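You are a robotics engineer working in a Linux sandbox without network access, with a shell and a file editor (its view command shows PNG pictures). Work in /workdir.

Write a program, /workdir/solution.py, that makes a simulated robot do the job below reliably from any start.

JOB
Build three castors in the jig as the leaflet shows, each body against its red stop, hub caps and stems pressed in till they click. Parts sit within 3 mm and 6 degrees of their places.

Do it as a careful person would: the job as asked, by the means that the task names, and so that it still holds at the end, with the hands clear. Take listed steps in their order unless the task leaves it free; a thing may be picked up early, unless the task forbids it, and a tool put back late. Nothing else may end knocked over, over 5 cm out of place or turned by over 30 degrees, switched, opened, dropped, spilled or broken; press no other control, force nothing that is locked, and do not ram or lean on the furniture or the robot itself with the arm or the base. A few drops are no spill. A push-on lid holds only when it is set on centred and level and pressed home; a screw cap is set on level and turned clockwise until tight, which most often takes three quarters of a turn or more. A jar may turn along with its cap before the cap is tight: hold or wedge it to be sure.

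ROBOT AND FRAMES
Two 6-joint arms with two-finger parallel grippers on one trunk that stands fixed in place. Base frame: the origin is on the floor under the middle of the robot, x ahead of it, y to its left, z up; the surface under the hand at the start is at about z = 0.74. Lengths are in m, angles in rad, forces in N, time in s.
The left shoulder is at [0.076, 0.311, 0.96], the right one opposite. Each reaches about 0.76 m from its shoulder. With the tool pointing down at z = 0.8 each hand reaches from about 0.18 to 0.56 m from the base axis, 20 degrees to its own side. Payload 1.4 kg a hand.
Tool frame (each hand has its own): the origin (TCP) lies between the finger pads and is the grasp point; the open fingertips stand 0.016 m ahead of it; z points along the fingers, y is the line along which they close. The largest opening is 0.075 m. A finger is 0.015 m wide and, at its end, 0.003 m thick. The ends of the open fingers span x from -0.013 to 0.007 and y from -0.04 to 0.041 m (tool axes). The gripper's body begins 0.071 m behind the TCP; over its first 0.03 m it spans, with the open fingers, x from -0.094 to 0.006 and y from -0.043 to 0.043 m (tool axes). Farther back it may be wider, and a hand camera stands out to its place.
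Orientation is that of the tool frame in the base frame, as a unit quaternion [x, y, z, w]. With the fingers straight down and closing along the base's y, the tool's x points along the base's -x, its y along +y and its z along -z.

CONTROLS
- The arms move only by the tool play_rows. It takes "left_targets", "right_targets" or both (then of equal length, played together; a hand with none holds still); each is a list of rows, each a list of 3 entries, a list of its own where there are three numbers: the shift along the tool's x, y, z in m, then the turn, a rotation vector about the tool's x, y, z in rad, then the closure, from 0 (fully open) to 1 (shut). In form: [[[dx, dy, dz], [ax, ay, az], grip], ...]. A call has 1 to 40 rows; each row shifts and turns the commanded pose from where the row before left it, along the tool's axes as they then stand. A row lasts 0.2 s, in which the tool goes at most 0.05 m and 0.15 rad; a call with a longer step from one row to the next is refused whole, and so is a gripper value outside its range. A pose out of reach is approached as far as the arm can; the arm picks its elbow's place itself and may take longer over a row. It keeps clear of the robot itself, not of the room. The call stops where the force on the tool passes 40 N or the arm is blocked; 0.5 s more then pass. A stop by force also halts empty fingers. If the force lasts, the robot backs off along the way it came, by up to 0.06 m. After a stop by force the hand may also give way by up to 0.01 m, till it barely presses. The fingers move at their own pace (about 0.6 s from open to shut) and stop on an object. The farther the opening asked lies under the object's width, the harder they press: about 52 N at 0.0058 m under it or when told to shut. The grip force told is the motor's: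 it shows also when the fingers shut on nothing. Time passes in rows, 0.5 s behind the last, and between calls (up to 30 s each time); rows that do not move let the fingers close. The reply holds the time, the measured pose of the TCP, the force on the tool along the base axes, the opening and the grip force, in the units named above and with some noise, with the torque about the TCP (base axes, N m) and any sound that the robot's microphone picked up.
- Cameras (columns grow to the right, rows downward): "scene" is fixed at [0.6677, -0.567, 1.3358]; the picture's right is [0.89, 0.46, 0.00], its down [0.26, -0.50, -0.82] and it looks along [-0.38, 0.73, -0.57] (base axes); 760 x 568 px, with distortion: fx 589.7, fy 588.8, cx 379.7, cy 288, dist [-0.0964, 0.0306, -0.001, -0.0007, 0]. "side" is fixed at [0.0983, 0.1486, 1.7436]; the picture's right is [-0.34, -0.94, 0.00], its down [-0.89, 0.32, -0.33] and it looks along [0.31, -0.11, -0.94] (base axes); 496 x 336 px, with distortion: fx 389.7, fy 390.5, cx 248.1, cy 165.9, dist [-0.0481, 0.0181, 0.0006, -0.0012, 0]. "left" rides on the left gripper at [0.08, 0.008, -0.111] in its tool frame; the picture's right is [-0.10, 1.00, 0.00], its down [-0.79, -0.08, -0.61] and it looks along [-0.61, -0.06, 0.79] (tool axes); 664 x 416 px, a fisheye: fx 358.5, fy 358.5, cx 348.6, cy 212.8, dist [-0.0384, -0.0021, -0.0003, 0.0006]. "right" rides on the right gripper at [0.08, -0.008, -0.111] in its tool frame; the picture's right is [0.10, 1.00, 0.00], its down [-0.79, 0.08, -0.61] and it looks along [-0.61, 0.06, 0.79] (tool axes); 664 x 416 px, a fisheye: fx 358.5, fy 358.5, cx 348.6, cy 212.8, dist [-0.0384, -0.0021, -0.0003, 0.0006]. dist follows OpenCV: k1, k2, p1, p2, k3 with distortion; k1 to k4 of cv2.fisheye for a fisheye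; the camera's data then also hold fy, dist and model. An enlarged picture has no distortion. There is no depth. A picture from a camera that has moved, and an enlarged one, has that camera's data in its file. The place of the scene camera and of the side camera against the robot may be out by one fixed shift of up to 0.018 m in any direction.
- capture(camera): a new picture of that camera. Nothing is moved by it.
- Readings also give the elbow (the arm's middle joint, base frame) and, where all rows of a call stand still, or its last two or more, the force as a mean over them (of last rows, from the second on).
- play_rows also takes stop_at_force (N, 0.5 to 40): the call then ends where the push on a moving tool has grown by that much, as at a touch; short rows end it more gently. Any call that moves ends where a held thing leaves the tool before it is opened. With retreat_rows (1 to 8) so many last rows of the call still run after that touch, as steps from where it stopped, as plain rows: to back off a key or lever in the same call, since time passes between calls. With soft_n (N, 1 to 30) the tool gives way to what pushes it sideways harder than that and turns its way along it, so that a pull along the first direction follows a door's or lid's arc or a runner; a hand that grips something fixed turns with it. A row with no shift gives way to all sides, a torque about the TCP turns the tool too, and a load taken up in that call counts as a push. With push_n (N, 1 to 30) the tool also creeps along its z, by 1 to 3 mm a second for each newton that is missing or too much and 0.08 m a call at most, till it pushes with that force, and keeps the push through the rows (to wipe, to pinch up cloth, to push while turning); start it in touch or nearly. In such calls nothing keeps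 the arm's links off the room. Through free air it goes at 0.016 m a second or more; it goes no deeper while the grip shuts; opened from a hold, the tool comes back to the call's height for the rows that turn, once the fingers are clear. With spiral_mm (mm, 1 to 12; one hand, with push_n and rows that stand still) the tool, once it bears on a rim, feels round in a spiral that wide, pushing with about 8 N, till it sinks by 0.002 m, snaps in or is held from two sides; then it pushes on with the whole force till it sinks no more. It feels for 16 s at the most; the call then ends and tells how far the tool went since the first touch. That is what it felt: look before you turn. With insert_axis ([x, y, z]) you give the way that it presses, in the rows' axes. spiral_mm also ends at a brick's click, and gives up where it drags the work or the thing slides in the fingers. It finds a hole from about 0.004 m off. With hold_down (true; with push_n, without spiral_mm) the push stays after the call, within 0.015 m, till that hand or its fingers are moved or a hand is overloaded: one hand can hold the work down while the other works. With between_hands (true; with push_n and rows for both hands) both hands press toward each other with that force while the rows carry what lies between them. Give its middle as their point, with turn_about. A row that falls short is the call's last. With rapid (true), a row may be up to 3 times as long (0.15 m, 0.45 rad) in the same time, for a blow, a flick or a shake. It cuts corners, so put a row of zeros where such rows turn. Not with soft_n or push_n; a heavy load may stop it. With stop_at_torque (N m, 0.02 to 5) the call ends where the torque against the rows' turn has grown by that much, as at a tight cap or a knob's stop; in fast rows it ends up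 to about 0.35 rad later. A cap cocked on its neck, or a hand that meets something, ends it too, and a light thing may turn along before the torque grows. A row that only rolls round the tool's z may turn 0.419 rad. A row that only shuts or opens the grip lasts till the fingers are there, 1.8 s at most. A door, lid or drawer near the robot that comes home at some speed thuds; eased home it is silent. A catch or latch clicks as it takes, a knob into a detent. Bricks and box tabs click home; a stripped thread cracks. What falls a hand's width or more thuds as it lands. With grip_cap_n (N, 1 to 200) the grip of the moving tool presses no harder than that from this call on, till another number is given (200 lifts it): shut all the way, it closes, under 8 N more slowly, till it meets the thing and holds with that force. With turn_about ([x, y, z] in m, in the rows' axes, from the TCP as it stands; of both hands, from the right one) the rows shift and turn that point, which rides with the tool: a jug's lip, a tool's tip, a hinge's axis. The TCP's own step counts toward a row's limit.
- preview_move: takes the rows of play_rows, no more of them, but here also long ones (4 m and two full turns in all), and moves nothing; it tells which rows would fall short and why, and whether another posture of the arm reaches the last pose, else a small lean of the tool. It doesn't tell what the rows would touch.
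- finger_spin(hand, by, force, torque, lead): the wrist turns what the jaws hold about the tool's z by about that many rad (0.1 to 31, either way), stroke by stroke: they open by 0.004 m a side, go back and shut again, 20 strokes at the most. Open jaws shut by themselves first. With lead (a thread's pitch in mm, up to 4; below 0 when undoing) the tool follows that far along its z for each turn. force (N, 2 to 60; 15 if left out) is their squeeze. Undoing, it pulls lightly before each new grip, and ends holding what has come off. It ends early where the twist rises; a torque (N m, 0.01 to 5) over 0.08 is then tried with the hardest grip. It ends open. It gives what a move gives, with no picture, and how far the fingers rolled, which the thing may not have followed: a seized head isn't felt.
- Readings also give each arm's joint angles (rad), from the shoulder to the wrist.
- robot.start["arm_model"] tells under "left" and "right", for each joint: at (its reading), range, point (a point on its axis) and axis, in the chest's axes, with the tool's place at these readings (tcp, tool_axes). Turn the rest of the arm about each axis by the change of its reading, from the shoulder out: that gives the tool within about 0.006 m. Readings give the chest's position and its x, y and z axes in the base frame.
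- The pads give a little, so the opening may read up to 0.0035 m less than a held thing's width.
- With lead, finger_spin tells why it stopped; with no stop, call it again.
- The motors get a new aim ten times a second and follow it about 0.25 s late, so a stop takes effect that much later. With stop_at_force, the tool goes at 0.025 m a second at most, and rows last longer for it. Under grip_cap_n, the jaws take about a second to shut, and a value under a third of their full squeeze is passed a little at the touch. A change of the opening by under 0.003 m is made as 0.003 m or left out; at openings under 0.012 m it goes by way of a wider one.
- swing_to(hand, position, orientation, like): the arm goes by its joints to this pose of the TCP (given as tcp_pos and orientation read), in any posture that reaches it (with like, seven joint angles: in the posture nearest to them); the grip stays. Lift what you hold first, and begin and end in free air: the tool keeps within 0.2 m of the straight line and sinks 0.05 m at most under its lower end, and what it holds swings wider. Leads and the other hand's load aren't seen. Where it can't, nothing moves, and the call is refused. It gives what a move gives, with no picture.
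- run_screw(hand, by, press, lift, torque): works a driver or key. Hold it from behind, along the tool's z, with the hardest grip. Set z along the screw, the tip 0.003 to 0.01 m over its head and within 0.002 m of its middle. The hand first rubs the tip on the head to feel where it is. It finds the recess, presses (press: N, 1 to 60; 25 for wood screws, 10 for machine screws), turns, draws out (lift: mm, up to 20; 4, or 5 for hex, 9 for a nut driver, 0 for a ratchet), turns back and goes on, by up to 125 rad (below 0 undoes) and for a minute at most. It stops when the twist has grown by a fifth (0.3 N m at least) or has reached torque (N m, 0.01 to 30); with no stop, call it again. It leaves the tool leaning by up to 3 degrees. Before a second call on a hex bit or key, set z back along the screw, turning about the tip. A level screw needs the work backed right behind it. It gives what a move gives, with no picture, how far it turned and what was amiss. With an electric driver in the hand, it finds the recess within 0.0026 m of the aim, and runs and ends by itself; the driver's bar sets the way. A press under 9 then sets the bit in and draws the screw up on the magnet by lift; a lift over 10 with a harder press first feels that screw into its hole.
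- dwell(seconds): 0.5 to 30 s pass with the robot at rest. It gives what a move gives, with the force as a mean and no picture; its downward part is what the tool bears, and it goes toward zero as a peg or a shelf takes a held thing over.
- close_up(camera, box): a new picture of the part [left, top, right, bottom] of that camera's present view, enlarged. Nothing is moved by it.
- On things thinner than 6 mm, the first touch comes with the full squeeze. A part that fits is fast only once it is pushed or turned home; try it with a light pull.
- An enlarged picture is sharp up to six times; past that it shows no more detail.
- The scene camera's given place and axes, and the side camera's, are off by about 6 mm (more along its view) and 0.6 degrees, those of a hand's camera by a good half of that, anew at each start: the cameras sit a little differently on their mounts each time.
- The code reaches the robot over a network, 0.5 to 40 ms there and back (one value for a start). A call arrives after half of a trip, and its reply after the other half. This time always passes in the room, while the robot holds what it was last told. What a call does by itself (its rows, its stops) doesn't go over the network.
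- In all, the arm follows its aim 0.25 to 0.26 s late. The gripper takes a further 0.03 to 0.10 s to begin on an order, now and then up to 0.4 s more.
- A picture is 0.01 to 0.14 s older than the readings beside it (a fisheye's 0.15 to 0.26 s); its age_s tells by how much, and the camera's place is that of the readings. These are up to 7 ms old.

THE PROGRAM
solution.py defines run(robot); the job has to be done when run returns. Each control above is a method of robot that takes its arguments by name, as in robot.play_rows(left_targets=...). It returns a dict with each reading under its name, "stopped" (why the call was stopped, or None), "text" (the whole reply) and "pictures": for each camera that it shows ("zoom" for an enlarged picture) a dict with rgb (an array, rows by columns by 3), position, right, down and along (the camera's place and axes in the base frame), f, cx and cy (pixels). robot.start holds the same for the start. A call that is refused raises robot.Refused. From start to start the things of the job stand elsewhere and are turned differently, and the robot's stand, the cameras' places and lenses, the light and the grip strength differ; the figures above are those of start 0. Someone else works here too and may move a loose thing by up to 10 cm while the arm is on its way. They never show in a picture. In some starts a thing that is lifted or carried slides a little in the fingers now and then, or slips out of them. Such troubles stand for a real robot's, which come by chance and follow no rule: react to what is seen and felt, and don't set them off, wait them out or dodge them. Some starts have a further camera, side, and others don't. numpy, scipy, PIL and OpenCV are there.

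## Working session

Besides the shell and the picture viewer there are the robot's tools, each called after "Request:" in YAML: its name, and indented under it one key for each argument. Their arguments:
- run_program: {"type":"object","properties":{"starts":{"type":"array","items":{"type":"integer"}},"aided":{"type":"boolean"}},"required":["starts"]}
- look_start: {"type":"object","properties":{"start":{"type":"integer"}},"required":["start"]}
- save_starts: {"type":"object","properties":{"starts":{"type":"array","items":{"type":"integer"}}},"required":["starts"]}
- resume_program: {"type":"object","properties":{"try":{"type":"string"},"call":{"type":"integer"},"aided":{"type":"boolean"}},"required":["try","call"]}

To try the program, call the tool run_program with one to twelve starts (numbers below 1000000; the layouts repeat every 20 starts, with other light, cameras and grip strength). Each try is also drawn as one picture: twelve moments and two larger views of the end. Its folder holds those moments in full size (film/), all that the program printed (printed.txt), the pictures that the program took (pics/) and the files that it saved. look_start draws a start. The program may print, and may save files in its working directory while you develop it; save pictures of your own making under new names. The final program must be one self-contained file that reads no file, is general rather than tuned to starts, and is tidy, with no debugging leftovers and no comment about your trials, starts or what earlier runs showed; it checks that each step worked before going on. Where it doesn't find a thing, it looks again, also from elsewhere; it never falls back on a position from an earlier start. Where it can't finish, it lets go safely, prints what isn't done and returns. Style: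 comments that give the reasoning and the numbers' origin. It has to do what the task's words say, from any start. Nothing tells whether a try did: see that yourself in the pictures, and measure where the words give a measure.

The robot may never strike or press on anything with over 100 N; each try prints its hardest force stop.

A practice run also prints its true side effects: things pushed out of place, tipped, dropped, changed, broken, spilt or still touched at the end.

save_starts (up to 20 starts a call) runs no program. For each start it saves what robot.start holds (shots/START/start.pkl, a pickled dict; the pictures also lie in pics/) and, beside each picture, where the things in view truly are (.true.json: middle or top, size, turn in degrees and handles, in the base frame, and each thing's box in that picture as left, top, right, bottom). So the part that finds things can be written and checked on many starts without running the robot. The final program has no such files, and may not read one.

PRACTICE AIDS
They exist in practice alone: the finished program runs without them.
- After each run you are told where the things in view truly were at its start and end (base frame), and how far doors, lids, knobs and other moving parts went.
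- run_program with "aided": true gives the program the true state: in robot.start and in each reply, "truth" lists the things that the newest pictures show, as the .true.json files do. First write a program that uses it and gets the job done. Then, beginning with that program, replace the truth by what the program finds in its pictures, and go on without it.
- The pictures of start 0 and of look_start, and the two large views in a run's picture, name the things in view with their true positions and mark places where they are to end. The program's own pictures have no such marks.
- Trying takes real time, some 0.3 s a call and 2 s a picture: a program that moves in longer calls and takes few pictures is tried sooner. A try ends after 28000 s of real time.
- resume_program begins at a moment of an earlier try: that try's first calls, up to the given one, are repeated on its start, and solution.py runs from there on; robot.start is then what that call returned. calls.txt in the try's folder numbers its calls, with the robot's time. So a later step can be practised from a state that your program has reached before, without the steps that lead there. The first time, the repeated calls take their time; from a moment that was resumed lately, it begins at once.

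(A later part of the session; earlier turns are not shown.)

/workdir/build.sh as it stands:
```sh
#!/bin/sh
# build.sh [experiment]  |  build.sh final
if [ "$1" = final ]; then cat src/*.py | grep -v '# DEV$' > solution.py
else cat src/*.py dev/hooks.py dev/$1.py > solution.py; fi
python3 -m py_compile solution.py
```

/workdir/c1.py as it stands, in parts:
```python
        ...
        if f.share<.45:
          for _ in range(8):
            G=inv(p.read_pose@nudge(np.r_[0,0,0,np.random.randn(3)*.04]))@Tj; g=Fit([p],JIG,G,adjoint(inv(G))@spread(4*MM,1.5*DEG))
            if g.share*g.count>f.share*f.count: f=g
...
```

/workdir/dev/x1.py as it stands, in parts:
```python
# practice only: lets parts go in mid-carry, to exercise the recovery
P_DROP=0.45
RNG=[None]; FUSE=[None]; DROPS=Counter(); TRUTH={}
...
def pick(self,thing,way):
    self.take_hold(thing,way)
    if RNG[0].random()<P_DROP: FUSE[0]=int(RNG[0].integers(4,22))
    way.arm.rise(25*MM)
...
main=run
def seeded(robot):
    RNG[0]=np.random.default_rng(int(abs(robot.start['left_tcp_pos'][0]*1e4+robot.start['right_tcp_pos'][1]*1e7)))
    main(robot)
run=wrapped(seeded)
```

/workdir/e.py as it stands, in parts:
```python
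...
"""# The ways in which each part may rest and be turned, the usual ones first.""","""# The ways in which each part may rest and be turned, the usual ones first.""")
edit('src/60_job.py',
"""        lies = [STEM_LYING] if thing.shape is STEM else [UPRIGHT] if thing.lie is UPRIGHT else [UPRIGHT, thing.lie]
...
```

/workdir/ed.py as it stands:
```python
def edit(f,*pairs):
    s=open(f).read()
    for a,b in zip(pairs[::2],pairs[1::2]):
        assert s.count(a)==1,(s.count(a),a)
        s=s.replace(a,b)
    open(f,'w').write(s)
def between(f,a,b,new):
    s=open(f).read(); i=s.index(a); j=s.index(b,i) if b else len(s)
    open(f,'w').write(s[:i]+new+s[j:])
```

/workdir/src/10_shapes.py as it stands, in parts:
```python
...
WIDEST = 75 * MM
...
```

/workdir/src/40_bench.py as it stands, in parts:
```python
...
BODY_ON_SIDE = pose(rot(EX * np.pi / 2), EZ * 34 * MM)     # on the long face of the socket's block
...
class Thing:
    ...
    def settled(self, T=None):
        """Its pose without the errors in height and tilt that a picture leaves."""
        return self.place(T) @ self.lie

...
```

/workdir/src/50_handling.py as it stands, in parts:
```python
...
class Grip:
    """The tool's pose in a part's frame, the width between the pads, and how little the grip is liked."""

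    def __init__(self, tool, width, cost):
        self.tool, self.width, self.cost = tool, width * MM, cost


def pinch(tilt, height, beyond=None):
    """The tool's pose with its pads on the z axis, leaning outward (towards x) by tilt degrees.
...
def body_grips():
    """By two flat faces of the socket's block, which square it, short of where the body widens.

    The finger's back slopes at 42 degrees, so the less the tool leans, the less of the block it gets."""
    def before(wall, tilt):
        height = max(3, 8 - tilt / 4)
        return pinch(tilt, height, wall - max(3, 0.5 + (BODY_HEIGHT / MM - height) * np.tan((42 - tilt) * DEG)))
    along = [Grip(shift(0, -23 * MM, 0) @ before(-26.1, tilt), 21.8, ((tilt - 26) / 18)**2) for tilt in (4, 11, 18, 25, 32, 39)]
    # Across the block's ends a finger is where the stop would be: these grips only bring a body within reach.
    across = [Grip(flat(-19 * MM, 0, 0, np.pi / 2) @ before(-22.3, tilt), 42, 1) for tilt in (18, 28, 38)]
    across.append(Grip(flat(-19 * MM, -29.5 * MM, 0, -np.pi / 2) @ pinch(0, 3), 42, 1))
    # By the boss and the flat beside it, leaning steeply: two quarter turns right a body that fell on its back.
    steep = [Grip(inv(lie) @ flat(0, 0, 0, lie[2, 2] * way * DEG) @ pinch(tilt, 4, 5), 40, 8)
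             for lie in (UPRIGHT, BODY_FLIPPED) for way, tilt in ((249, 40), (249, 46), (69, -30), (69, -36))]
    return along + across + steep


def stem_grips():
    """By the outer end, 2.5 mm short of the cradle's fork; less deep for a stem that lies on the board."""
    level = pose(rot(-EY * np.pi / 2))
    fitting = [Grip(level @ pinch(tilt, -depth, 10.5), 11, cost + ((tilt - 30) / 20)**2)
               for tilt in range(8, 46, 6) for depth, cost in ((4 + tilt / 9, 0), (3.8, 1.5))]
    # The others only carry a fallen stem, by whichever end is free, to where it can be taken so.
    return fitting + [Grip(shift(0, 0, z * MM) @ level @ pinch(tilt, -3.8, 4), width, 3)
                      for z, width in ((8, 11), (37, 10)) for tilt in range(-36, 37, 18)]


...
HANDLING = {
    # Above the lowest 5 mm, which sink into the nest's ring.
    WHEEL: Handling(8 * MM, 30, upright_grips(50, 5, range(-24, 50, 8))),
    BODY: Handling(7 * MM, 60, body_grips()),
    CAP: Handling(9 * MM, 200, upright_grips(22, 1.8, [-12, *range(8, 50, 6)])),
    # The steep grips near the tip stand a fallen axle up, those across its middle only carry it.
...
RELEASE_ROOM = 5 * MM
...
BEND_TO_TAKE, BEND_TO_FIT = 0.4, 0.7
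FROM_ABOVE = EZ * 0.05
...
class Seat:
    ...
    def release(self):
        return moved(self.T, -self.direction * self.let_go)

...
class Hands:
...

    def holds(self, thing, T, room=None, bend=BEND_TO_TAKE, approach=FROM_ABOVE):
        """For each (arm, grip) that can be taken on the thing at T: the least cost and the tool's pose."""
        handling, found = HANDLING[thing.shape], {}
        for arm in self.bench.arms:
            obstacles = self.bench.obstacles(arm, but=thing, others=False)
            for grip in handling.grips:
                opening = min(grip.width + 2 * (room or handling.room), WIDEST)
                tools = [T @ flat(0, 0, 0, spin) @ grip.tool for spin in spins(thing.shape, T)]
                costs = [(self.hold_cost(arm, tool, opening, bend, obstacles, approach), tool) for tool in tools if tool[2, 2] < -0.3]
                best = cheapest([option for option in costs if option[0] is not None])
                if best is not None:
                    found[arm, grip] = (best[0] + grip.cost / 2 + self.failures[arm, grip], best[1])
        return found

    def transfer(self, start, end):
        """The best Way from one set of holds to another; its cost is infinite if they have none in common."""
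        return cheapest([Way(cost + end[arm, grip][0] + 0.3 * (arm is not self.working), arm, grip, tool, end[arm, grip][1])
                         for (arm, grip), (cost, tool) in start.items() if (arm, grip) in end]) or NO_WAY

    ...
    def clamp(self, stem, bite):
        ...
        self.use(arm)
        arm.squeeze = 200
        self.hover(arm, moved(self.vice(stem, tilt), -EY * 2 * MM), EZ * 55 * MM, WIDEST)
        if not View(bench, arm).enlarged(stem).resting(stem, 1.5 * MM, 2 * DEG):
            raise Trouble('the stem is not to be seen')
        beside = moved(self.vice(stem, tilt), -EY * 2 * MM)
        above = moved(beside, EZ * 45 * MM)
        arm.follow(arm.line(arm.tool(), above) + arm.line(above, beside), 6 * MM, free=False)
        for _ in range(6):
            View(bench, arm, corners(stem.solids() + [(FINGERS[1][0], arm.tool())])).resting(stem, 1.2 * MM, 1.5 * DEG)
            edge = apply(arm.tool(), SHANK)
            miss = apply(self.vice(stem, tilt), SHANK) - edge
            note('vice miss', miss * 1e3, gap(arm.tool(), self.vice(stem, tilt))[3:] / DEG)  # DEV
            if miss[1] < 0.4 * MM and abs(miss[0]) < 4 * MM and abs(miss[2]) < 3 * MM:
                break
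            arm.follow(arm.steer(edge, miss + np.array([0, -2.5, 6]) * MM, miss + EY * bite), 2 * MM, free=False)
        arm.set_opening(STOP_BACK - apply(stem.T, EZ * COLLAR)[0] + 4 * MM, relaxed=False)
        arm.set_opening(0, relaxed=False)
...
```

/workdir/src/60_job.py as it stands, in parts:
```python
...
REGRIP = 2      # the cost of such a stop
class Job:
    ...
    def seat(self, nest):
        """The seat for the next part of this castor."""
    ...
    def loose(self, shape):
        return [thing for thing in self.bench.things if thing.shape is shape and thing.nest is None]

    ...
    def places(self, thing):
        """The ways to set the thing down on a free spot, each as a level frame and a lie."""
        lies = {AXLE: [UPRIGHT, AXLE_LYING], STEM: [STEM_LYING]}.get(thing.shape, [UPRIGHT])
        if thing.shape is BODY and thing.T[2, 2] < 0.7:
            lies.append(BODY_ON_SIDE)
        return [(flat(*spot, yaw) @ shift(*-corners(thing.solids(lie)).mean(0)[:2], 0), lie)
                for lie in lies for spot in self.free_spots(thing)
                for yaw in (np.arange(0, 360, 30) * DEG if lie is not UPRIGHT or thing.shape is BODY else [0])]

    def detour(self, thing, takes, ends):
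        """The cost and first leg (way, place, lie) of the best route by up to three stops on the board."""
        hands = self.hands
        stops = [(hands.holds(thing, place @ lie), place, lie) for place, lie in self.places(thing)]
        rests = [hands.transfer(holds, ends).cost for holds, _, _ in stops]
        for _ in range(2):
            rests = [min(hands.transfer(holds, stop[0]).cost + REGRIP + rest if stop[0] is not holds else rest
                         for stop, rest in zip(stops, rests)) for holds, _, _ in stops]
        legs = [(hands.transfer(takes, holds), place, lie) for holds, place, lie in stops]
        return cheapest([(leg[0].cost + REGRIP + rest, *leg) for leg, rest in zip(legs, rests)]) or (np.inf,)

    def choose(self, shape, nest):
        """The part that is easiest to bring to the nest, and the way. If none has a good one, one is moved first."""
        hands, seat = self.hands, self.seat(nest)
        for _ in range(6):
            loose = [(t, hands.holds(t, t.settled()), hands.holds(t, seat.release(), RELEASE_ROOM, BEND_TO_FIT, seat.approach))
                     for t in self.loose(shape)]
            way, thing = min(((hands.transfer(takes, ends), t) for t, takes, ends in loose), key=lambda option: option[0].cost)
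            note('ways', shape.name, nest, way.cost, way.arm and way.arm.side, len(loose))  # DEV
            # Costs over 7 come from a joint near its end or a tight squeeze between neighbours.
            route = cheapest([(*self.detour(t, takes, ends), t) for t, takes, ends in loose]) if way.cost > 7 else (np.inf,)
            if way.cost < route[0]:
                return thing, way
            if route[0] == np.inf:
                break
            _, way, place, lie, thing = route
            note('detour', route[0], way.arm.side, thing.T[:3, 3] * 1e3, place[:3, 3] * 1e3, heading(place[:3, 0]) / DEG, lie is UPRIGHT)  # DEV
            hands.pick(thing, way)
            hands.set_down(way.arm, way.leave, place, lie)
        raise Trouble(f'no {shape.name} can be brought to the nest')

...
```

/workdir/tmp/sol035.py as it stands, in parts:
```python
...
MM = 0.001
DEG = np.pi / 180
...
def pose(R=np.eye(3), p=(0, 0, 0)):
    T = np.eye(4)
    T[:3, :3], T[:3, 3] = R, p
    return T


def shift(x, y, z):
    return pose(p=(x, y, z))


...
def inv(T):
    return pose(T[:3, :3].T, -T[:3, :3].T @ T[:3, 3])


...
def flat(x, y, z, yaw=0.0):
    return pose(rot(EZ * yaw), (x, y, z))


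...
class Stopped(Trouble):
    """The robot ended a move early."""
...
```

```bash
cd /workdir && python3 - <<'E'
from ed import *
edit('src/50_handling.py','''    """The tool's pose in a part's frame, the width between the pads, and how little the grip is liked."""

    def __init__(self, tool, width, cost):
        self.tool, self.width, self.cost = tool, width * MM, cost
''','''    """The tool's pose in a part's frame, the width between the pads, and how little the grip is liked.

    A grip that does not `fit` serves only to move or turn a part on the board."""

    def __init__(self, tool, width, cost, fit=True):
        self.tool, self.width, self.cost, self.fit = tool, width * MM, cost, fit
''',
'''    # Across the block's ends a finger is where the stop would be: these grips only bring a body within reach.
    across = [Grip(flat(-19 * MM, 0, 0, np.pi / 2) @ before(-22.3, tilt), 42, 1) for tilt in (18, 28, 38)]
    across.append(Grip(flat(-19 * MM, -29.5 * MM, 0, -np.pi / 2) @ pinch(0, 3), 42, 1))
    # By the boss and the flat beside it, leaning steeply: two quarter turns right a body that fell on its back.
    steep = [Grip(inv(lie) @ flat(0, 0, 0, lie[2, 2] * way * DEG) @ pinch(tilt, 4, 5), 40, 8)
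             for lie in (UPRIGHT, BODY_FLIPPED) for way, tilt in ((249, 40), (249, 46), (69, -30), (69, -36))]
    return along + across + steep
''','''    # Across the block's ends a finger is where the stop would be.
    across = [flat(-19 * MM, 0, 0, np.pi / 2) @ before(-22.3, tilt) for tilt in (18, 28, 38)]
    across.append(flat(-19 * MM, -29.5 * MM, 0, -np.pi / 2) @ pinch(0, 3))
    # By the boss and the flat beside it. Leaning steeply, two quarter turns right a body that fell on its back.
    boss = [inv(lie) @ flat(0, 0, 0, lie[2, 2] * way * DEG) @ pinch(tilt, 4, 5) for lie in (UPRIGHT, BODY_FLIPPED)
            for way, tilts in ((249, (0, 20, 40, 46)), (69, (20, 0, -30, -36))) for tilt in tilts]
    return along + [Grip(tool, 42, 1, fit=False) for tool in across] + [Grip(tool, 40, 3, fit=False) for tool in boss]
''',
'''    # The others only carry a fallen stem, by whichever end is free, to where it can be taken so.
    return fitting + [Grip(shift(0, 0, z * MM) @ level @ pinch(tilt, -3.8, 4), width, 3)
                      for z, width in ((8, 11), (37, 10)) for tilt in range(-36, 37, 18)]
''','''    # A fallen stem is taken by whichever end is free, and from either side.
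    return fitting + [Grip(shift(0, 0, z * MM) @ level @ flat(0, 0, 0, way) @ pinch(tilt, -3.8, 4), width, 3, fit=False)
                      for z, width in ((8, 11), (37, 10)) for way in (0, np.pi) for tilt in range(-36, 55, 18)]
''',
'''    def holds(self, thing, T, room=None, bend=BEND_TO_TAKE, approach=FROM_ABOVE):
        """For each (arm, grip) that can be taken on the thing at T: the least cost and the tool's pose."""
        handling, found = HANDLING[thing.shape], {}
        for arm in self.bench.arms:
            obstacles = self.bench.obstacles(arm, but=thing, others=False)
            for grip in handling.grips:
                opening = min(grip.width + 2 * (room or handling.room), WIDEST)
''','''    def holds(self, thing, T, seat=None):
        """For each (arm, grip) that can be had on the thing at T, lying there or going into that seat:
        the least cost and the tool's pose."""
        (room, _, grips), bend, approach, found = HANDLING[thing.shape], BEND_TO_TAKE, FROM_ABOVE, {}
        if seat is not None:
            room, bend, approach, grips = RELEASE_ROOM, BEND_TO_FIT, seat.approach, [grip for grip in grips if grip.fit]
        for arm in self.bench.arms:
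            obstacles = self.bench.obstacles(arm, but=thing, others=False)
            for grip in grips:
                opening = min(grip.width + 2 * room, WIDEST)
''')
edit('src/60_job.py','''            loose = [(t, hands.holds(t, t.settled()), hands.holds(t, seat.release(), RELEASE_ROOM, BEND_TO_FIT, seat.approach))
                     for t in self.loose(shape)]
''','''            loose = [(t, hands.holds(t, t.settled()), hands.holds(t, seat.release(), seat)) for t in self.loose(shape)]
''','lies.append(BODY_ON_SIDE)','lies += [BODY_ON_SIDE, BODY_FLIPPED]',
'by up to three stops','by up to five stops',
'''        for _ in range(2):
            rests = [min(hands.transfer(holds, stop[0]).cost + REGRIP + rest if stop[0] is not holds else rest
                         for stop, rest in zip(stops, rests)) for holds, _, _ in stops]
''','''        between = np.array([[hands.transfer(a, b).cost + REGRIP for b, _, _ in stops] for a, _, _ in stops])
        for _ in range(4 if stops else 0):
            rests = np.minimum(rests, (between + rests).min(1))
''','''        for _ in range(6):
            loose''','''        for _ in range(8):
            loose''')
E
./build.sh x1; (timeout 560 python3 plan3.py body 14 10 17 > tmp/p3a.txt 2>&1 &); timeout 500 python3 plan3.py stem 10 17; timeout 400 python3 plan3.py body 5 12; sleep 30; cat tmp/p3a.txt
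```

```text
10 stem [ 96. 151.] 0 [l ->[-136   22] STEM_LYING yaw-30 tilt 45/6] l1.8  5s
10 stem [-90.  80.] 4 l1.8  0s
10 stem [ 85. 100.] 155 [l ->[-127   39] STEM_LYING yaw60 tilt 12/12] l2.4  5s
17 stem [ 96. 151.] 0 [l ->[-127   31] STEM_LYING yaw-60 tilt 45/6] l2.6  4s
17 stem [-90.  80.] -122 [l ->[-115   34] STEM_LYING yaw-90 tilt 24/24] l2.8  4s
17 stem [ 85. 100.] 154 [l ->[-115   84] STEM_LYING yaw-90 tilt 12/12] l2.9  3s
5 body [-90. -30.] 4 [r ->[  -8 -214] BODY_ON_SIDE yaw-150 tilt 46/48] [l ->[-115  -36] UPRIGHT yaw30 tilt 57/36] l1.1  8s
5 body [  40. -190.] 155 [l ->[ -54 -203] BODY_FLIPPED yaw-150 tilt 20/20] [r ->[ -48 -214] BODY_ON_SIDE yaw-150 tilt 36/57] [l ->[-115  -36] UPRIGHT yaw30 tilt 57/36] l1.1  12s
5 body [95.  0.] -122 [l ->[-122  -47] BODY_ON_SIDE yaw150 tilt 46/48] [r ->[ -48 -214] BODY_ON_SIDE yaw-150 tilt 57/57] [l ->[-115  -36] UPRIGHT yaw30 tilt 57/36] l1.1  12s
12 body [-90. -30.] 154 [l ->[-147  -31] BODY_ON_SIDE yaw30 tilt 30/62] [r ->[ -48 -209] UPRIGHT yaw-120 tilt 57/36] l1.1  8s
12 body [  40. -190.] -65 [r ->[ -48 -214] BODY_ON_SIDE yaw-150 tilt 46/48] [l ->[-143  -37] UPRIGHT yaw0 tilt 57/36] l2.4  8s
12 body [95.  0.] -26 FAIL  4s
14 body [-90. -30.] 4 [l ->[-145  -44] BODY_FLIPPED yaw-30 tilt 20/20] [r ->[-152  -47] BODY_ON_SIDE yaw150 tilt 36/57] [l ->[-148  -38] UPRIGHT yaw90 tilt 57/36] r2.0  9s
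14 body [  40. -190.] 155 [l ->[-147  -37] BODY_FLIPPED yaw180 tilt 40/40] [r ->[-152  -47] BODY_ON_SIDE yaw150 tilt 36/57] [l ->[-148  -38] UPRIGHT yaw90 tilt 57/36] r2.0  9s
14 body [95.  0.] -122 [r ->[-152  -47] BODY_ON_SIDE yaw150 tilt 46/48] [l ->[-148  -38] UPRIGHT yaw90 tilt 57/36] r2.0  7s
10 body [-90. -30.] 154 [l ->[-147  -31] BODY_ON_SIDE yaw30 tilt 30/62] [r ->[ -48 -209] UPRIGHT yaw-120 tilt 57/36] l1.1  9s
10 body [  40. -190.] -65 [r ->[ -48 -214] BODY_ON_SIDE yaw-150 tilt 46/48] [l ->[-143  -37] UPRIGHT yaw0 tilt 57/36] l2.4  9s
10 body [95.  0.] -26 FAIL  4s
17 body [-90. -30.] 113 [l ->[-115  -44] BODY_FLIPPED yaw-30 tilt 20/20] [l ->[-143  -31] BODY_ON_SIDE yaw0 tilt 36/57] [r ->[ -48 -209] UPRIGHT yaw-120 tilt 57/36] l1.0  14s
17 body [  40. -190.] -31 [r ->[  -8 -214] BODY_ON_SIDE yaw-150 tilt 46/48] [l ->[-115  -36] UPRIGHT yaw30 tilt 57/36] l3.2  9s
17 body [95.  0.] 17 [l ->[-115  -44] BODY_FLIPPED yaw-30 tilt 20/20] [l ->[-143  -31] BODY_ON_SIDE yaw0 tilt 36/57] [r ->[ -48 -209] UPRIGHT yaw-120 tilt 57/36] l1.0  14s
```

```bash
cd /workdir && python3 - <<'E'
from ed import *
edit('dev/x1.py','P_DROP=0.45','P_DROP=dict(axle=.25,wheel=.12,body=.6,cap=.8,stem=.7)',
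"if RNG[0].random()<P_DROP: FUSE[0]=int(RNG[0].integers(4,22))","if not DROPS[thing.shape.name]>=3 and thing.lie is not BODY_ON_SIDE and thing.lie is not BODY_FLIPPED and RNG[0].random()<P_DROP[thing.shape.name]: FUSE[0]=int(RNG[0].integers(5,21)); DROPS[thing.shape.name]+=1",
"    main(robot)","    DROPS.clear(); main(robot)")
E
cat > sl.sh <<'E'
#!/bin/sh
for d in runs/$1_*; do echo "== $d $(cat $d/printed.txt | cut -c1-100)"; grep 'DROP\|TROUBLE\|DONE\|stereo\|detour\|Traceback\|STOPPED' $d/log.txt | grep -v 'test drop\|Stopped(' | sed 's/TROUBLE //; s/  */ /g; s/\.[0-9][0-9]* /\. /g3' | cut -c1-${2:-100} | awk '/DONE/{printf "%s%s ", substr($3,1,1),$4; n=1; next} {if(n)print ""; n=0; if ($0!=p) print; p=$0}'; echo; done
E
chmod +x sl.sh; ./build.sh x1
```

```text
(no output)
```

Request:
run_program:
  starts: [70,72,77,75]
  aided: true

```text
start 70: the program ran to its end; ended at 991 s after 592 calls; force stops 0; side effects: none; picture: runs/037_start70/film.png
truly, at the start (base frame, m): castor axle middle [0.338, 0.02, 0.78], turned -82.0 degrees; castor wheel middle [0.33, 0.445, 0.757], turned -63.0 degrees; castor wheel middle [0.35, 0.335, 0.757], turned -90.0 degrees; castor body middle [0.36, -0.062, 0.758], turned -90.0 degrees; castor axle middle [0.314, -0.154, 0.78], turned -69.0 degrees; castor wheel middle [0.43, 0.415, 0.757], turned -90.0 degrees; castor wheel middle [0.43, 0.335, 0.757], turned -90.0 degrees; castor body middle [0.45, -0.062, 0.758], turned -90.0 degrees; castor axle middle [0.366, -0.158, 0.78], turned 132.0 degrees; castor wheel middle [0.51, 0.415, 0.757], turned -90.0 degrees; castor wheel middle [0.51, 0.335, 0.757], turned -90.0 degrees; castor body middle [0.54, -0.062, 0.758], turned -90.0 degrees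; hub cap middle [0.6, 0.19, 0.755], turned -90.0 degrees; castor stem middle [0.592, 0.406, 0.766], turned -90.0 degrees; hub cap middle [0.6, 0.13, 0.755], turned -90.0 degrees; castor stem middle [0.592, 0.351, 0.766], turned -90.0 degrees
truly, at the end (base frame, m): castor axle middle [0.47, 0.055, 0.79], turned -69.0 degrees; castor wheel middle [0.47, 0.235, 0.77], turned -146.0 degrees; castor wheel middle [0.47, 0.146, 0.805], turned -114.0 degrees; castor body middle [0.46, 0.139, 0.788], turned -90.0 degrees; castor axle middle [0.47, 0.145, 0.79], turned -32.0 degrees; castor wheel middle [0.47, 0.145, 0.77], turned -160.0 degrees; castor wheel middle [0.469, 0.055, 0.77], turned -150.0 degrees; castor body middle [0.46, 0.047, 0.788], turned -90.0 degrees; castor axle middle [0.47, 0.236, 0.79], turned 180.0 degrees; castor wheel middle [0.47, 0.236, 0.805], turned -114.0 degrees; castor wheel middle [0.47, 0.055, 0.805], turned -126.0 degrees; castor body middle [0.46, 0.229, 0.788], turned -90.0 degrees; hub cap middle [0.482, 0.094, 0.765], turned 172.0 degrees; castor stem middle [0.592, 0.406, 0.766], turned -90.0 degrees; hub cap middle [0.513, 0.064, 0.765], turned -92.0 degrees; castor stem middle [0.427, 0.031, 0.788], turned -90.0 degrees
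Not done: castor 2 lacks its cap and all after it: no cap can be brought to the nest
Not done: castor 3 lacks its cap and all after it: no cap can be brought to the nest

start 72: the program ran to its end; ended at 2986 s after 1729 calls; force stops 0; side effects: none; picture: runs/037_start72/film.png
truly, at the start (base frame, m): castor axle middle [0.333, -0.132, 0.78], turned 136.0 degrees; castor wheel middle [0.35, 0.415, 0.757], turned -90.0 degrees; castor wheel middle [0.35, 0.335, 0.757], turned -90.0 degrees; castor body middle [0.36, -0.062, 0.758], turned -90.0 degrees; castor axle middle [0.549, -0.165, 0.78], turned 152.0 degrees; castor wheel middle [0.43, 0.415, 0.757], turned -90.0 degrees; castor wheel middle [0.43, 0.335, 0.757], turned -90.0 degrees; castor body middle [0.45, -0.062, 0.758], turned -90.0 degrees; castor axle middle [0.342, 0.019, 0.78], turned 72.0 degrees; castor wheel middle [0.51, 0.415, 0.757], turned -90.0 degrees; castor wheel middle [0.51, 0.335, 0.757], turned -90.0 degrees; castor body middle [0.54, -0.062, 0.758], turned -90.0 degrees; hub cap middle [0.6, 0.19, 0.755], turned -90.0 degrees; castor stem middle [0.592, 0.406, 0.766], turned -90.0 degrees; hub cap middle [0.6, 0.13, 0.755], turned -90.0 degrees; castor stem middle [0.592, 0.351, 0.766], turned -90.0 degrees
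truly, at the end (base frame, m): castor axle middle [0.471, 0.145, 0.79], turned 166.0 degrees; castor wheel middle [0.47, 0.234, 0.77], turned -162.0 degrees; castor wheel middle [0.471, 0.145, 0.805], turned -127.0 degrees; castor body middle [0.461, 0.048, 0.788], turned -91.0 degrees; castor axle middle [0.471, 0.234, 0.79], turned -172.0 degrees; castor wheel middle [0.471, 0.145, 0.77], turned -163.0 degrees; castor wheel middle [0.47, 0.055, 0.77], turned -150.0 degrees; castor body middle [0.46, 0.229, 0.788], turned -97.0 degrees; castor axle middle [0.471, 0.055, 0.79], turned 87.0 degrees; castor wheel middle [0.471, 0.235, 0.805], turned -128.0 degrees; castor wheel middle [0.471, 0.055, 0.805], turned -127.0 degrees; castor body middle [0.461, 0.138, 0.788], turned -91.0 degrees; hub cap middle [0.347, 0.158, 0.755], turned 97.0 degrees; castor stem middle [0.533, 0.305, 0.757], turned -80.0 degrees; hub cap middle [0.471, 0.055, 0.821], turned -66.0 degrees; castor stem middle [0.427, 0.033, 0.788], turned -91.0 degrees
Not done: castor 3 lacks its cap and all after it: the cap would not go in

start 77: the program ran to its end; ended at 2584 s after 1096 calls; force stops 0; side effects: none; picture: runs/037_start77/film.png
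truly, at the start (base frame, m): castor axle middle [0.236, -0.034, 0.78], turned 81.0 degrees; castor wheel middle [0.279, 0.486, 0.757], turned -90.0 degrees; castor wheel middle [0.279, 0.406, 0.757], turned -90.0 degrees; castor body middle [0.289, 0.009, 0.758], turned -90.0 degrees; castor axle middle [0.497, -0.138, 0.747], turned 161.0 degrees; castor wheel middle [0.359, 0.486, 0.757], turned -90.0 degrees; castor wheel middle [0.359, 0.406, 0.757], turned -90.0 degrees; castor body middle [0.379, 0.009, 0.758], turned -90.0 degrees; castor axle middle [0.257, -0.09, 0.78], turned 61.0 degrees; castor wheel middle [0.439, 0.486, 0.757], turned -90.0 degrees; castor wheel middle [0.439, 0.406, 0.757], turned -90.0 degrees; castor body middle [0.469, 0.009, 0.758], turned -90.0 degrees; hub cap middle [0.529, 0.261, 0.755], turned -90.0 degrees; castor stem middle [0.521, 0.476, 0.766], turned -90.0 degrees; hub cap middle [0.529, 0.201, 0.755], turned -90.0 degrees; castor stem middle [0.521, 0.421, 0.766], turned -90.0 degrees
truly, at the end (base frame, m): castor axle middle [0.4, 0.216, 0.791], turned 132.0 degrees; castor wheel middle [0.469, 0.12, 0.763], turned 167.0 degrees; castor wheel middle [0.4, 0.126, 0.77], turned -159.0 degrees; castor body middle [0.391, 0.209, 0.811], turned -87.0 degrees; castor axle middle [0.399, 0.305, 0.79], turned 140.0 degrees; castor wheel middle [0.4, 0.215, 0.771], turned 155.0 degrees; castor wheel middle [0.399, 0.305, 0.77], turned -162.0 degrees; castor body middle [0.391, 0.171, 0.776], turned 161.0 degrees; castor axle middle [0.4, 0.126, 0.79], turned 110.0 degrees; castor wheel middle [0.438, 0.486, 0.757], turned -90.0 degrees; castor wheel middle [0.4, 0.126, 0.805], turned -151.0 degrees; castor body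 middle [0.39, 0.119, 0.788], turned -91.0 degrees; hub cap middle [0.4, 0.126, 0.821], turned -102.0 degrees; castor stem middle [0.357, 0.104, 0.788], turned -91.0 degrees; hub cap middle [0.529, 0.201, 0.755], turned -90.0 degrees; castor stem middle [0.521, 0.321, 0.757], turned -39.0 degrees
Not done: castor 2 lacks its body and all after it: no body is to be found
Not done: castor 3 lacks its body and all after it: no body is to be found

start 75: the program ran to its end; ended at 1623 s after 873 calls; force stops 0; side effects: none; picture: runs/037_start75/film.png
truly, at the start (base frame, m): castor axle middle [0.505, -0.132, 0.78], turned 106.0 degrees; castor wheel middle [0.279, 0.415, 0.757], turned -90.0 degrees; castor wheel middle [0.279, 0.335, 0.757], turned -90.0 degrees; castor body middle [0.289, -0.062, 0.758], turned -90.0 degrees; castor axle middle [0.308, -0.146, 0.78], turned -27.0 degrees; castor wheel middle [0.359, 0.415, 0.757], turned -90.0 degrees; castor wheel middle [0.359, 0.335, 0.757], turned -90.0 degrees; castor body middle [0.379, -0.062, 0.758], turned -90.0 degrees; castor axle middle [0.233, 0.03, 0.78], turned 174.0 degrees; castor wheel middle [0.465, 0.447, 0.757], turned -144.0 degrees; castor wheel middle [0.439, 0.335, 0.757], turned -90.0 degrees; castor body middle [0.469, -0.062, 0.758], turned -90.0 degrees; hub cap middle [0.529, 0.19, 0.755], turned -90.0 degrees; castor stem middle [0.521, 0.406, 0.766], turned -90.0 degrees; hub cap middle [0.529, 0.13, 0.755], turned -90.0 degrees; castor stem middle [0.521, 0.351, 0.766], turned -90.0 degrees
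truly, at the end (base frame, m): castor axle middle [0.399, 0.235, 0.79], turned 141.0 degrees; castor wheel middle [0.4, 0.145, 0.805], turned -163.0 degrees; castor wheel middle [0.399, 0.235, 0.805], turned -152.0 degrees; castor body middle [0.389, 0.229, 0.788], turned -90.0 degrees; castor axle middle [0.399, 0.055, 0.79], turned -1.0 degrees; castor wheel middle [0.399, 0.145, 0.77], turned -174.0 degrees; castor wheel middle [0.399, 0.235, 0.77], turned -150.0 degrees; castor body middle [0.389, 0.049, 0.788], turned -92.0 degrees; castor axle middle [0.4, 0.145, 0.79], turned -173.0 degrees; castor wheel middle [0.4, 0.055, 0.805], turned 173.0 degrees; castor wheel middle [0.399, 0.055, 0.77], turned -161.0 degrees; castor body middle [0.39, 0.138, 0.788], turned -91.0 degrees; hub cap middle [0.399, 0.055, 0.821], turned -98.0 degrees; castor stem middle [0.356, 0.123, 0.788], turned -91.0 degrees; hub cap middle [0.399, 0.235, 0.821], turned -42.0 degrees; castor stem middle [0.449, 0.252, 0.765], turned -72.0 degrees
Not done: castor 3 lacks its stem and all after it: no stem is to be found
```

```bash
cd /workdir; ./sl.sh 037 92
```

```text
== runs/037_start70 Not done: castor 2 lacks its cap and all after it: no cap can be brought to the nest
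Not done: castor 3 lacks its cap and all after it: no cap can be brought to the nest
a0 a1 a2 w0 w1 w2 
180 DROP body at [ 1.74 -129.19 88. ]
198 Trouble('the fingers do not get round the body')
b0 
239 DROP body at [-101.34 -197.17 46.76]
255 DROP body at [ -54.8 -138.26 88. ]
b1 b2 w0 w1 w2 
418 DROP cap at [ 82.97 -23.29 60.79]
436 DROP cap at [ 0.84 -89.87 98. ]
447 Lost('a cap is not where it was')
462 DROP cap at [ -0.54 -89.93 96.47]
473 Lost('a cap is not where it was')
c0 
539 Trouble('no cap can be brought to the nest')
s0 
== runs/037_start72 Not done: castor 3 lacks its cap and all after it: the cap would not go in
 57 stereo 0.08 0.08 0. [129. 218. 21.29] [ 0. 0. -0.81] False
 62 stereo 0.48 0.02 0. [132. 214. 16.66] [ 1. 0. -0. ] False
a0 
120 DROP axle at [-135.29 -277.85 26.65]
a1 a2 w0 w1 w2 
255 DROP body at [ 0.25 -89.89 98.82]
266 Lost('a body is not where it was')
277 stereo 0.73 0.77 0. [ -26. -171. 14.17] [-0. -0. 0.98] False
286 DROP body at [ 0.25 -97.91 94.81]
297 Lost('a body is not where it was')
b0 
331 detour 7.10 right [ 80.37 -199. -0.21] [-110. -90. 0. ] -60. True
364 DROP body at [-27.79 -29.96 80.19]
377 Lost('a body is not where it was')
b1 
405 detour 20.44 left [ 19.2 -213. 16.85] [-144. -44. 0. ] -30. False
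422 detour 14.31 left [-144.53 -44. 18. ] [-142. -31. 0. ] 0. False
439 detour 8.05 right [-142.58 -31. 34. ] [ -48. -208. 0. ] -120. True
b2 w0 w1 
534 DROP wheel at [ 20.95 146.45 79.58]
w2 
571 Lost('a cap is not where it was')
586 DROP cap at [ -0.92 -88.64 99. ]
597 Lost('a cap is not where it was')
646 Lost('a cap is not where it was')
c0 c1 
768 DROP cap at [-84.13 -71.44 57.67]
872 Trouble('the cap would not go in')
877 Lost('a cap is not where it was')
972 Trouble('the cap would not go in')
1070 Trouble('the cap would not go in')
1075 Lost('a cap is not where it was')
1125 Lost('a cap is not where it was')
1230 Trouble('the cap would not go in')
1235 Lost('a cap is not where it was')
1320 Trouble('the cap would not go in')
1412 Trouble('the cap would not go in')
1524 Trouble('the cap would not go in')
1542 DROP stem at [ 79.7 99.2 120.39]
1558 stereo 0.68 0.68 0. [107. 148. 20.82] [ 0. -0. 0.78] False
1573 DROP stem at [ 66.6 98.14 122. ]
s0 
1641 detour 7.05 left [ 95.91 152. 2.15] [-157. -109. 0. ] -60. False
1668 DROP stem at [-160.33 -111.12 31.31]
s1 
== runs/037_start75 Not done: castor 3 lacks its stem and all after it: no stem is to be found
a0 a1 a2 w0 w1 w2 b0 b1 
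254 DROP body at [-19.17 -81.32 97.97]
267 detour 13.30 right [ -30. -195.15 18.65] [ 33. -211. 0. ] 150. False
288 detour 7.81 left [ 33.4 -211. 34. ] [-19. 214. 0. ] 30. True
318 DROP body at [ -0.91 100.06 96. ]
329 Lost('a body is not where it was')
336 detour 4.21 left [ -4.12 180. 0. ] [-21. 213. 0. ] 60. True
b2 
386 DROP wheel at [ 89.23 143.2 67. ]
398 stereo 0.61 0.61 0. [ 79. 201. 19.55] [-0. -0. 0.85] False
w0 w1 w2 
473 DROP cap at [111.67 13.4 55.87]
491 DROP cap at [97.96 -9.74 62.93]
511 DROP cap at [ 73.77 -26.7 71. ]
c0 c1 c2 
613 DROP stem at [ 81.03 133.16 103.73]
625 stereo 0.64 0.65 0. [117. 187. 8.07] [0. 0. 0.09] False
s0 
685 DROP stem at [ 16.72 52.83 110.68]
699 stereo 0.40 0.00 0. [ 18. 106. 28.82] [ 0. 0. -0.13] False
709 stereo 0.21 0.17 0. [126. 153. 12.43] [-0. -0. 0.33] False
718 DROP stem at [ 6.75 49.38 114.26]
732 stereo 0.42 0.47 0. [ 17. 108. 33.17] [ 0. 0. -0.12] False
738 detour 8.26 left [52.7 44. 4.76] [-127. -19. 0. ] -60. False
s1 
866 stereo 0.38 0.00 0. [ 14. 103. 23. ] [ 0. -0. 0. ] False

== runs/037_start77 Not done: castor 2 lacks its body and all after it: no body is to be found
Not done: castor 3 lacks its body and all after it: no body is to be found
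 52 stereo 0.38 0.24 0. [117. 206. 32.46] [-0. -0. 0.98] False
 64 stereo 0.60 0.51 0. [ 96. -353. 1.28] [ 0. -0. -0. ] True
a0 a1 
109 detour 10.31 right [ 94.61 -322. 1.45] [-115. -106. 0. ] 90. False
121 STOPPED stopped in row 12 (right hand): the held thing left the tool; the commanded pose
128 detour 10.12 left [ 43.6 -281. 8.75] [-115. 26. 0. ] -90. False
a2 
175 Lost('a wheel is not where it was')
204 STOPPED stopped in row 16 (left hand): the held thing left the tool; the commanded pose 
214 Lost('a wheel is not where it was')
229 DROP wheel at [ 50.22 143.13 88.67]
w0 w1 w2 
318 DROP body at [ -1.5 -150.72 70.96]
b0 
362 DROP body at [ 4.25 -19.8 98. ]
398 stereo 0.34 0.21 0. [-23. -40. 38.17] [-0. -0. -0.24] False
411 DROP body at [-25.27 -86.07 94.14]
425 stereo 0.69 0.69 0. [ -72. -145. 15.17] [-0. -0. 0.98] False
454 stereo 0.37 0.17 0. [-25. -39. 45.17] [-0. -0. -0.15] False
458 detour 3.96 left [ -60.85 -137. 8.69] [ -6. -203. 0. ] -30. True
510 Lost('a body is not where it was')
539 stereo 0.34 0.24 0. [-22. -41. 44.46] [-0. -0. -0.21] False
546 stereo 0.27 0.15 0. [ 15. -11. 37.18] [0. 0. 0. ] True
553 stereo 0.25 0.10 0. [-29. -16. 34.18] [ 0. -0. 0.33] False
660 stereo 0.45 0.33 0. [18. -8. 37.18] [0. 0. 0. ] True
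667 stereo 0.26 0.19 0. [-202. -16. 29.81] [ 0. -0. 0.15] False
729 stereo 0.22 0.03 0. [223. 214. 25.85] [ 0. 1. -0.03] False
737 Trouble('no clear way for the hand')
836 stereo 0.44 0.31 0. [18. -7. 37.18] [0. 0. 0. ] True
843 stereo 0.25 0.07 0. [-203. 14. 44.33] [0. 0. 0.55] False
848 stereo 0.35 0.22 0. [-199. 22. 11. ] [ 1. -0. 0.01] False
912 stereo 0.24 0.08 0. [215. 215. 35. ] [ 0. 1. -0.02] False
921 DROP wheel at [ 52.62 223.75 68.93]
w0 c0 
984 DROP stem at [ 67.43 49.13 108.57]
1000 stereo 0.50 0.50 0. [-9. -6. 10.38] [-0. -0. 0.75] False
1014 DROP stem at [ 35.7 2.19 111.32]
1028 stereo 0.39 0.36 0. [ 43. -98. 27. ] [ 0. 0. -0.31] False
1042 DROP stem at [ 93.97 258.04 46. ]
s0 
```

```bash
cd /workdir && ls && cat build.sh && wc -l src/* && ls runs | tail -8
```

```text
__pycache__
all.sh
ba.py
body.py
body2.py
body3.py
build.sh
c1.py
c2.py
c3.py
chk.sh
dev
e.py
ed.py
f1.py
f2.py
f3.py
f4.py
f5.py
f6.py
f7.py
f8.py
g1.py
g2.py
g3.py
geo.py
jl.py
k1.py
k2.py
lagdump.py
lg.sh
lib.py
mont.py
ov.py
p1.py
p2.py
p3.py
p4.py
p5.py
p6.py
p7.py
p8.py
pics
plan.py
plan2.py
plan3.py
replay.py
rp2.py
runs
shots
shp.py
sl.sh
solution.py
src
src_v1
st.py
start0
t1.py
t2.py
t3.py
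t4.py
tmp
tr.py
v1.py
v2.py
world.py
#!/bin/sh
# build.sh [experiment]  |  build.sh final
if [ "$1" = final ]; then cat src/*.py | grep -v '# DEV$' > solution.py
else cat src/*.py dev/hooks.py dev/$1.py > solution.py; fi
python3 -m py_compile solution.py
   104 src/00_head.py
   262 src/10_shapes.py
   201 src/20_vision.py
    49 src/25_search.py
   361 src/30_arm.py
   322 src/40_bench.py
    92 src/45_finding.py
   453 src/50_handling.py
   156 src/55_lookout.py
   323 src/60_job.py
  2323 total
036_start68
036_start70
036_start72
036_start77
037_start70
037_start72
037_start75
037_start77
```

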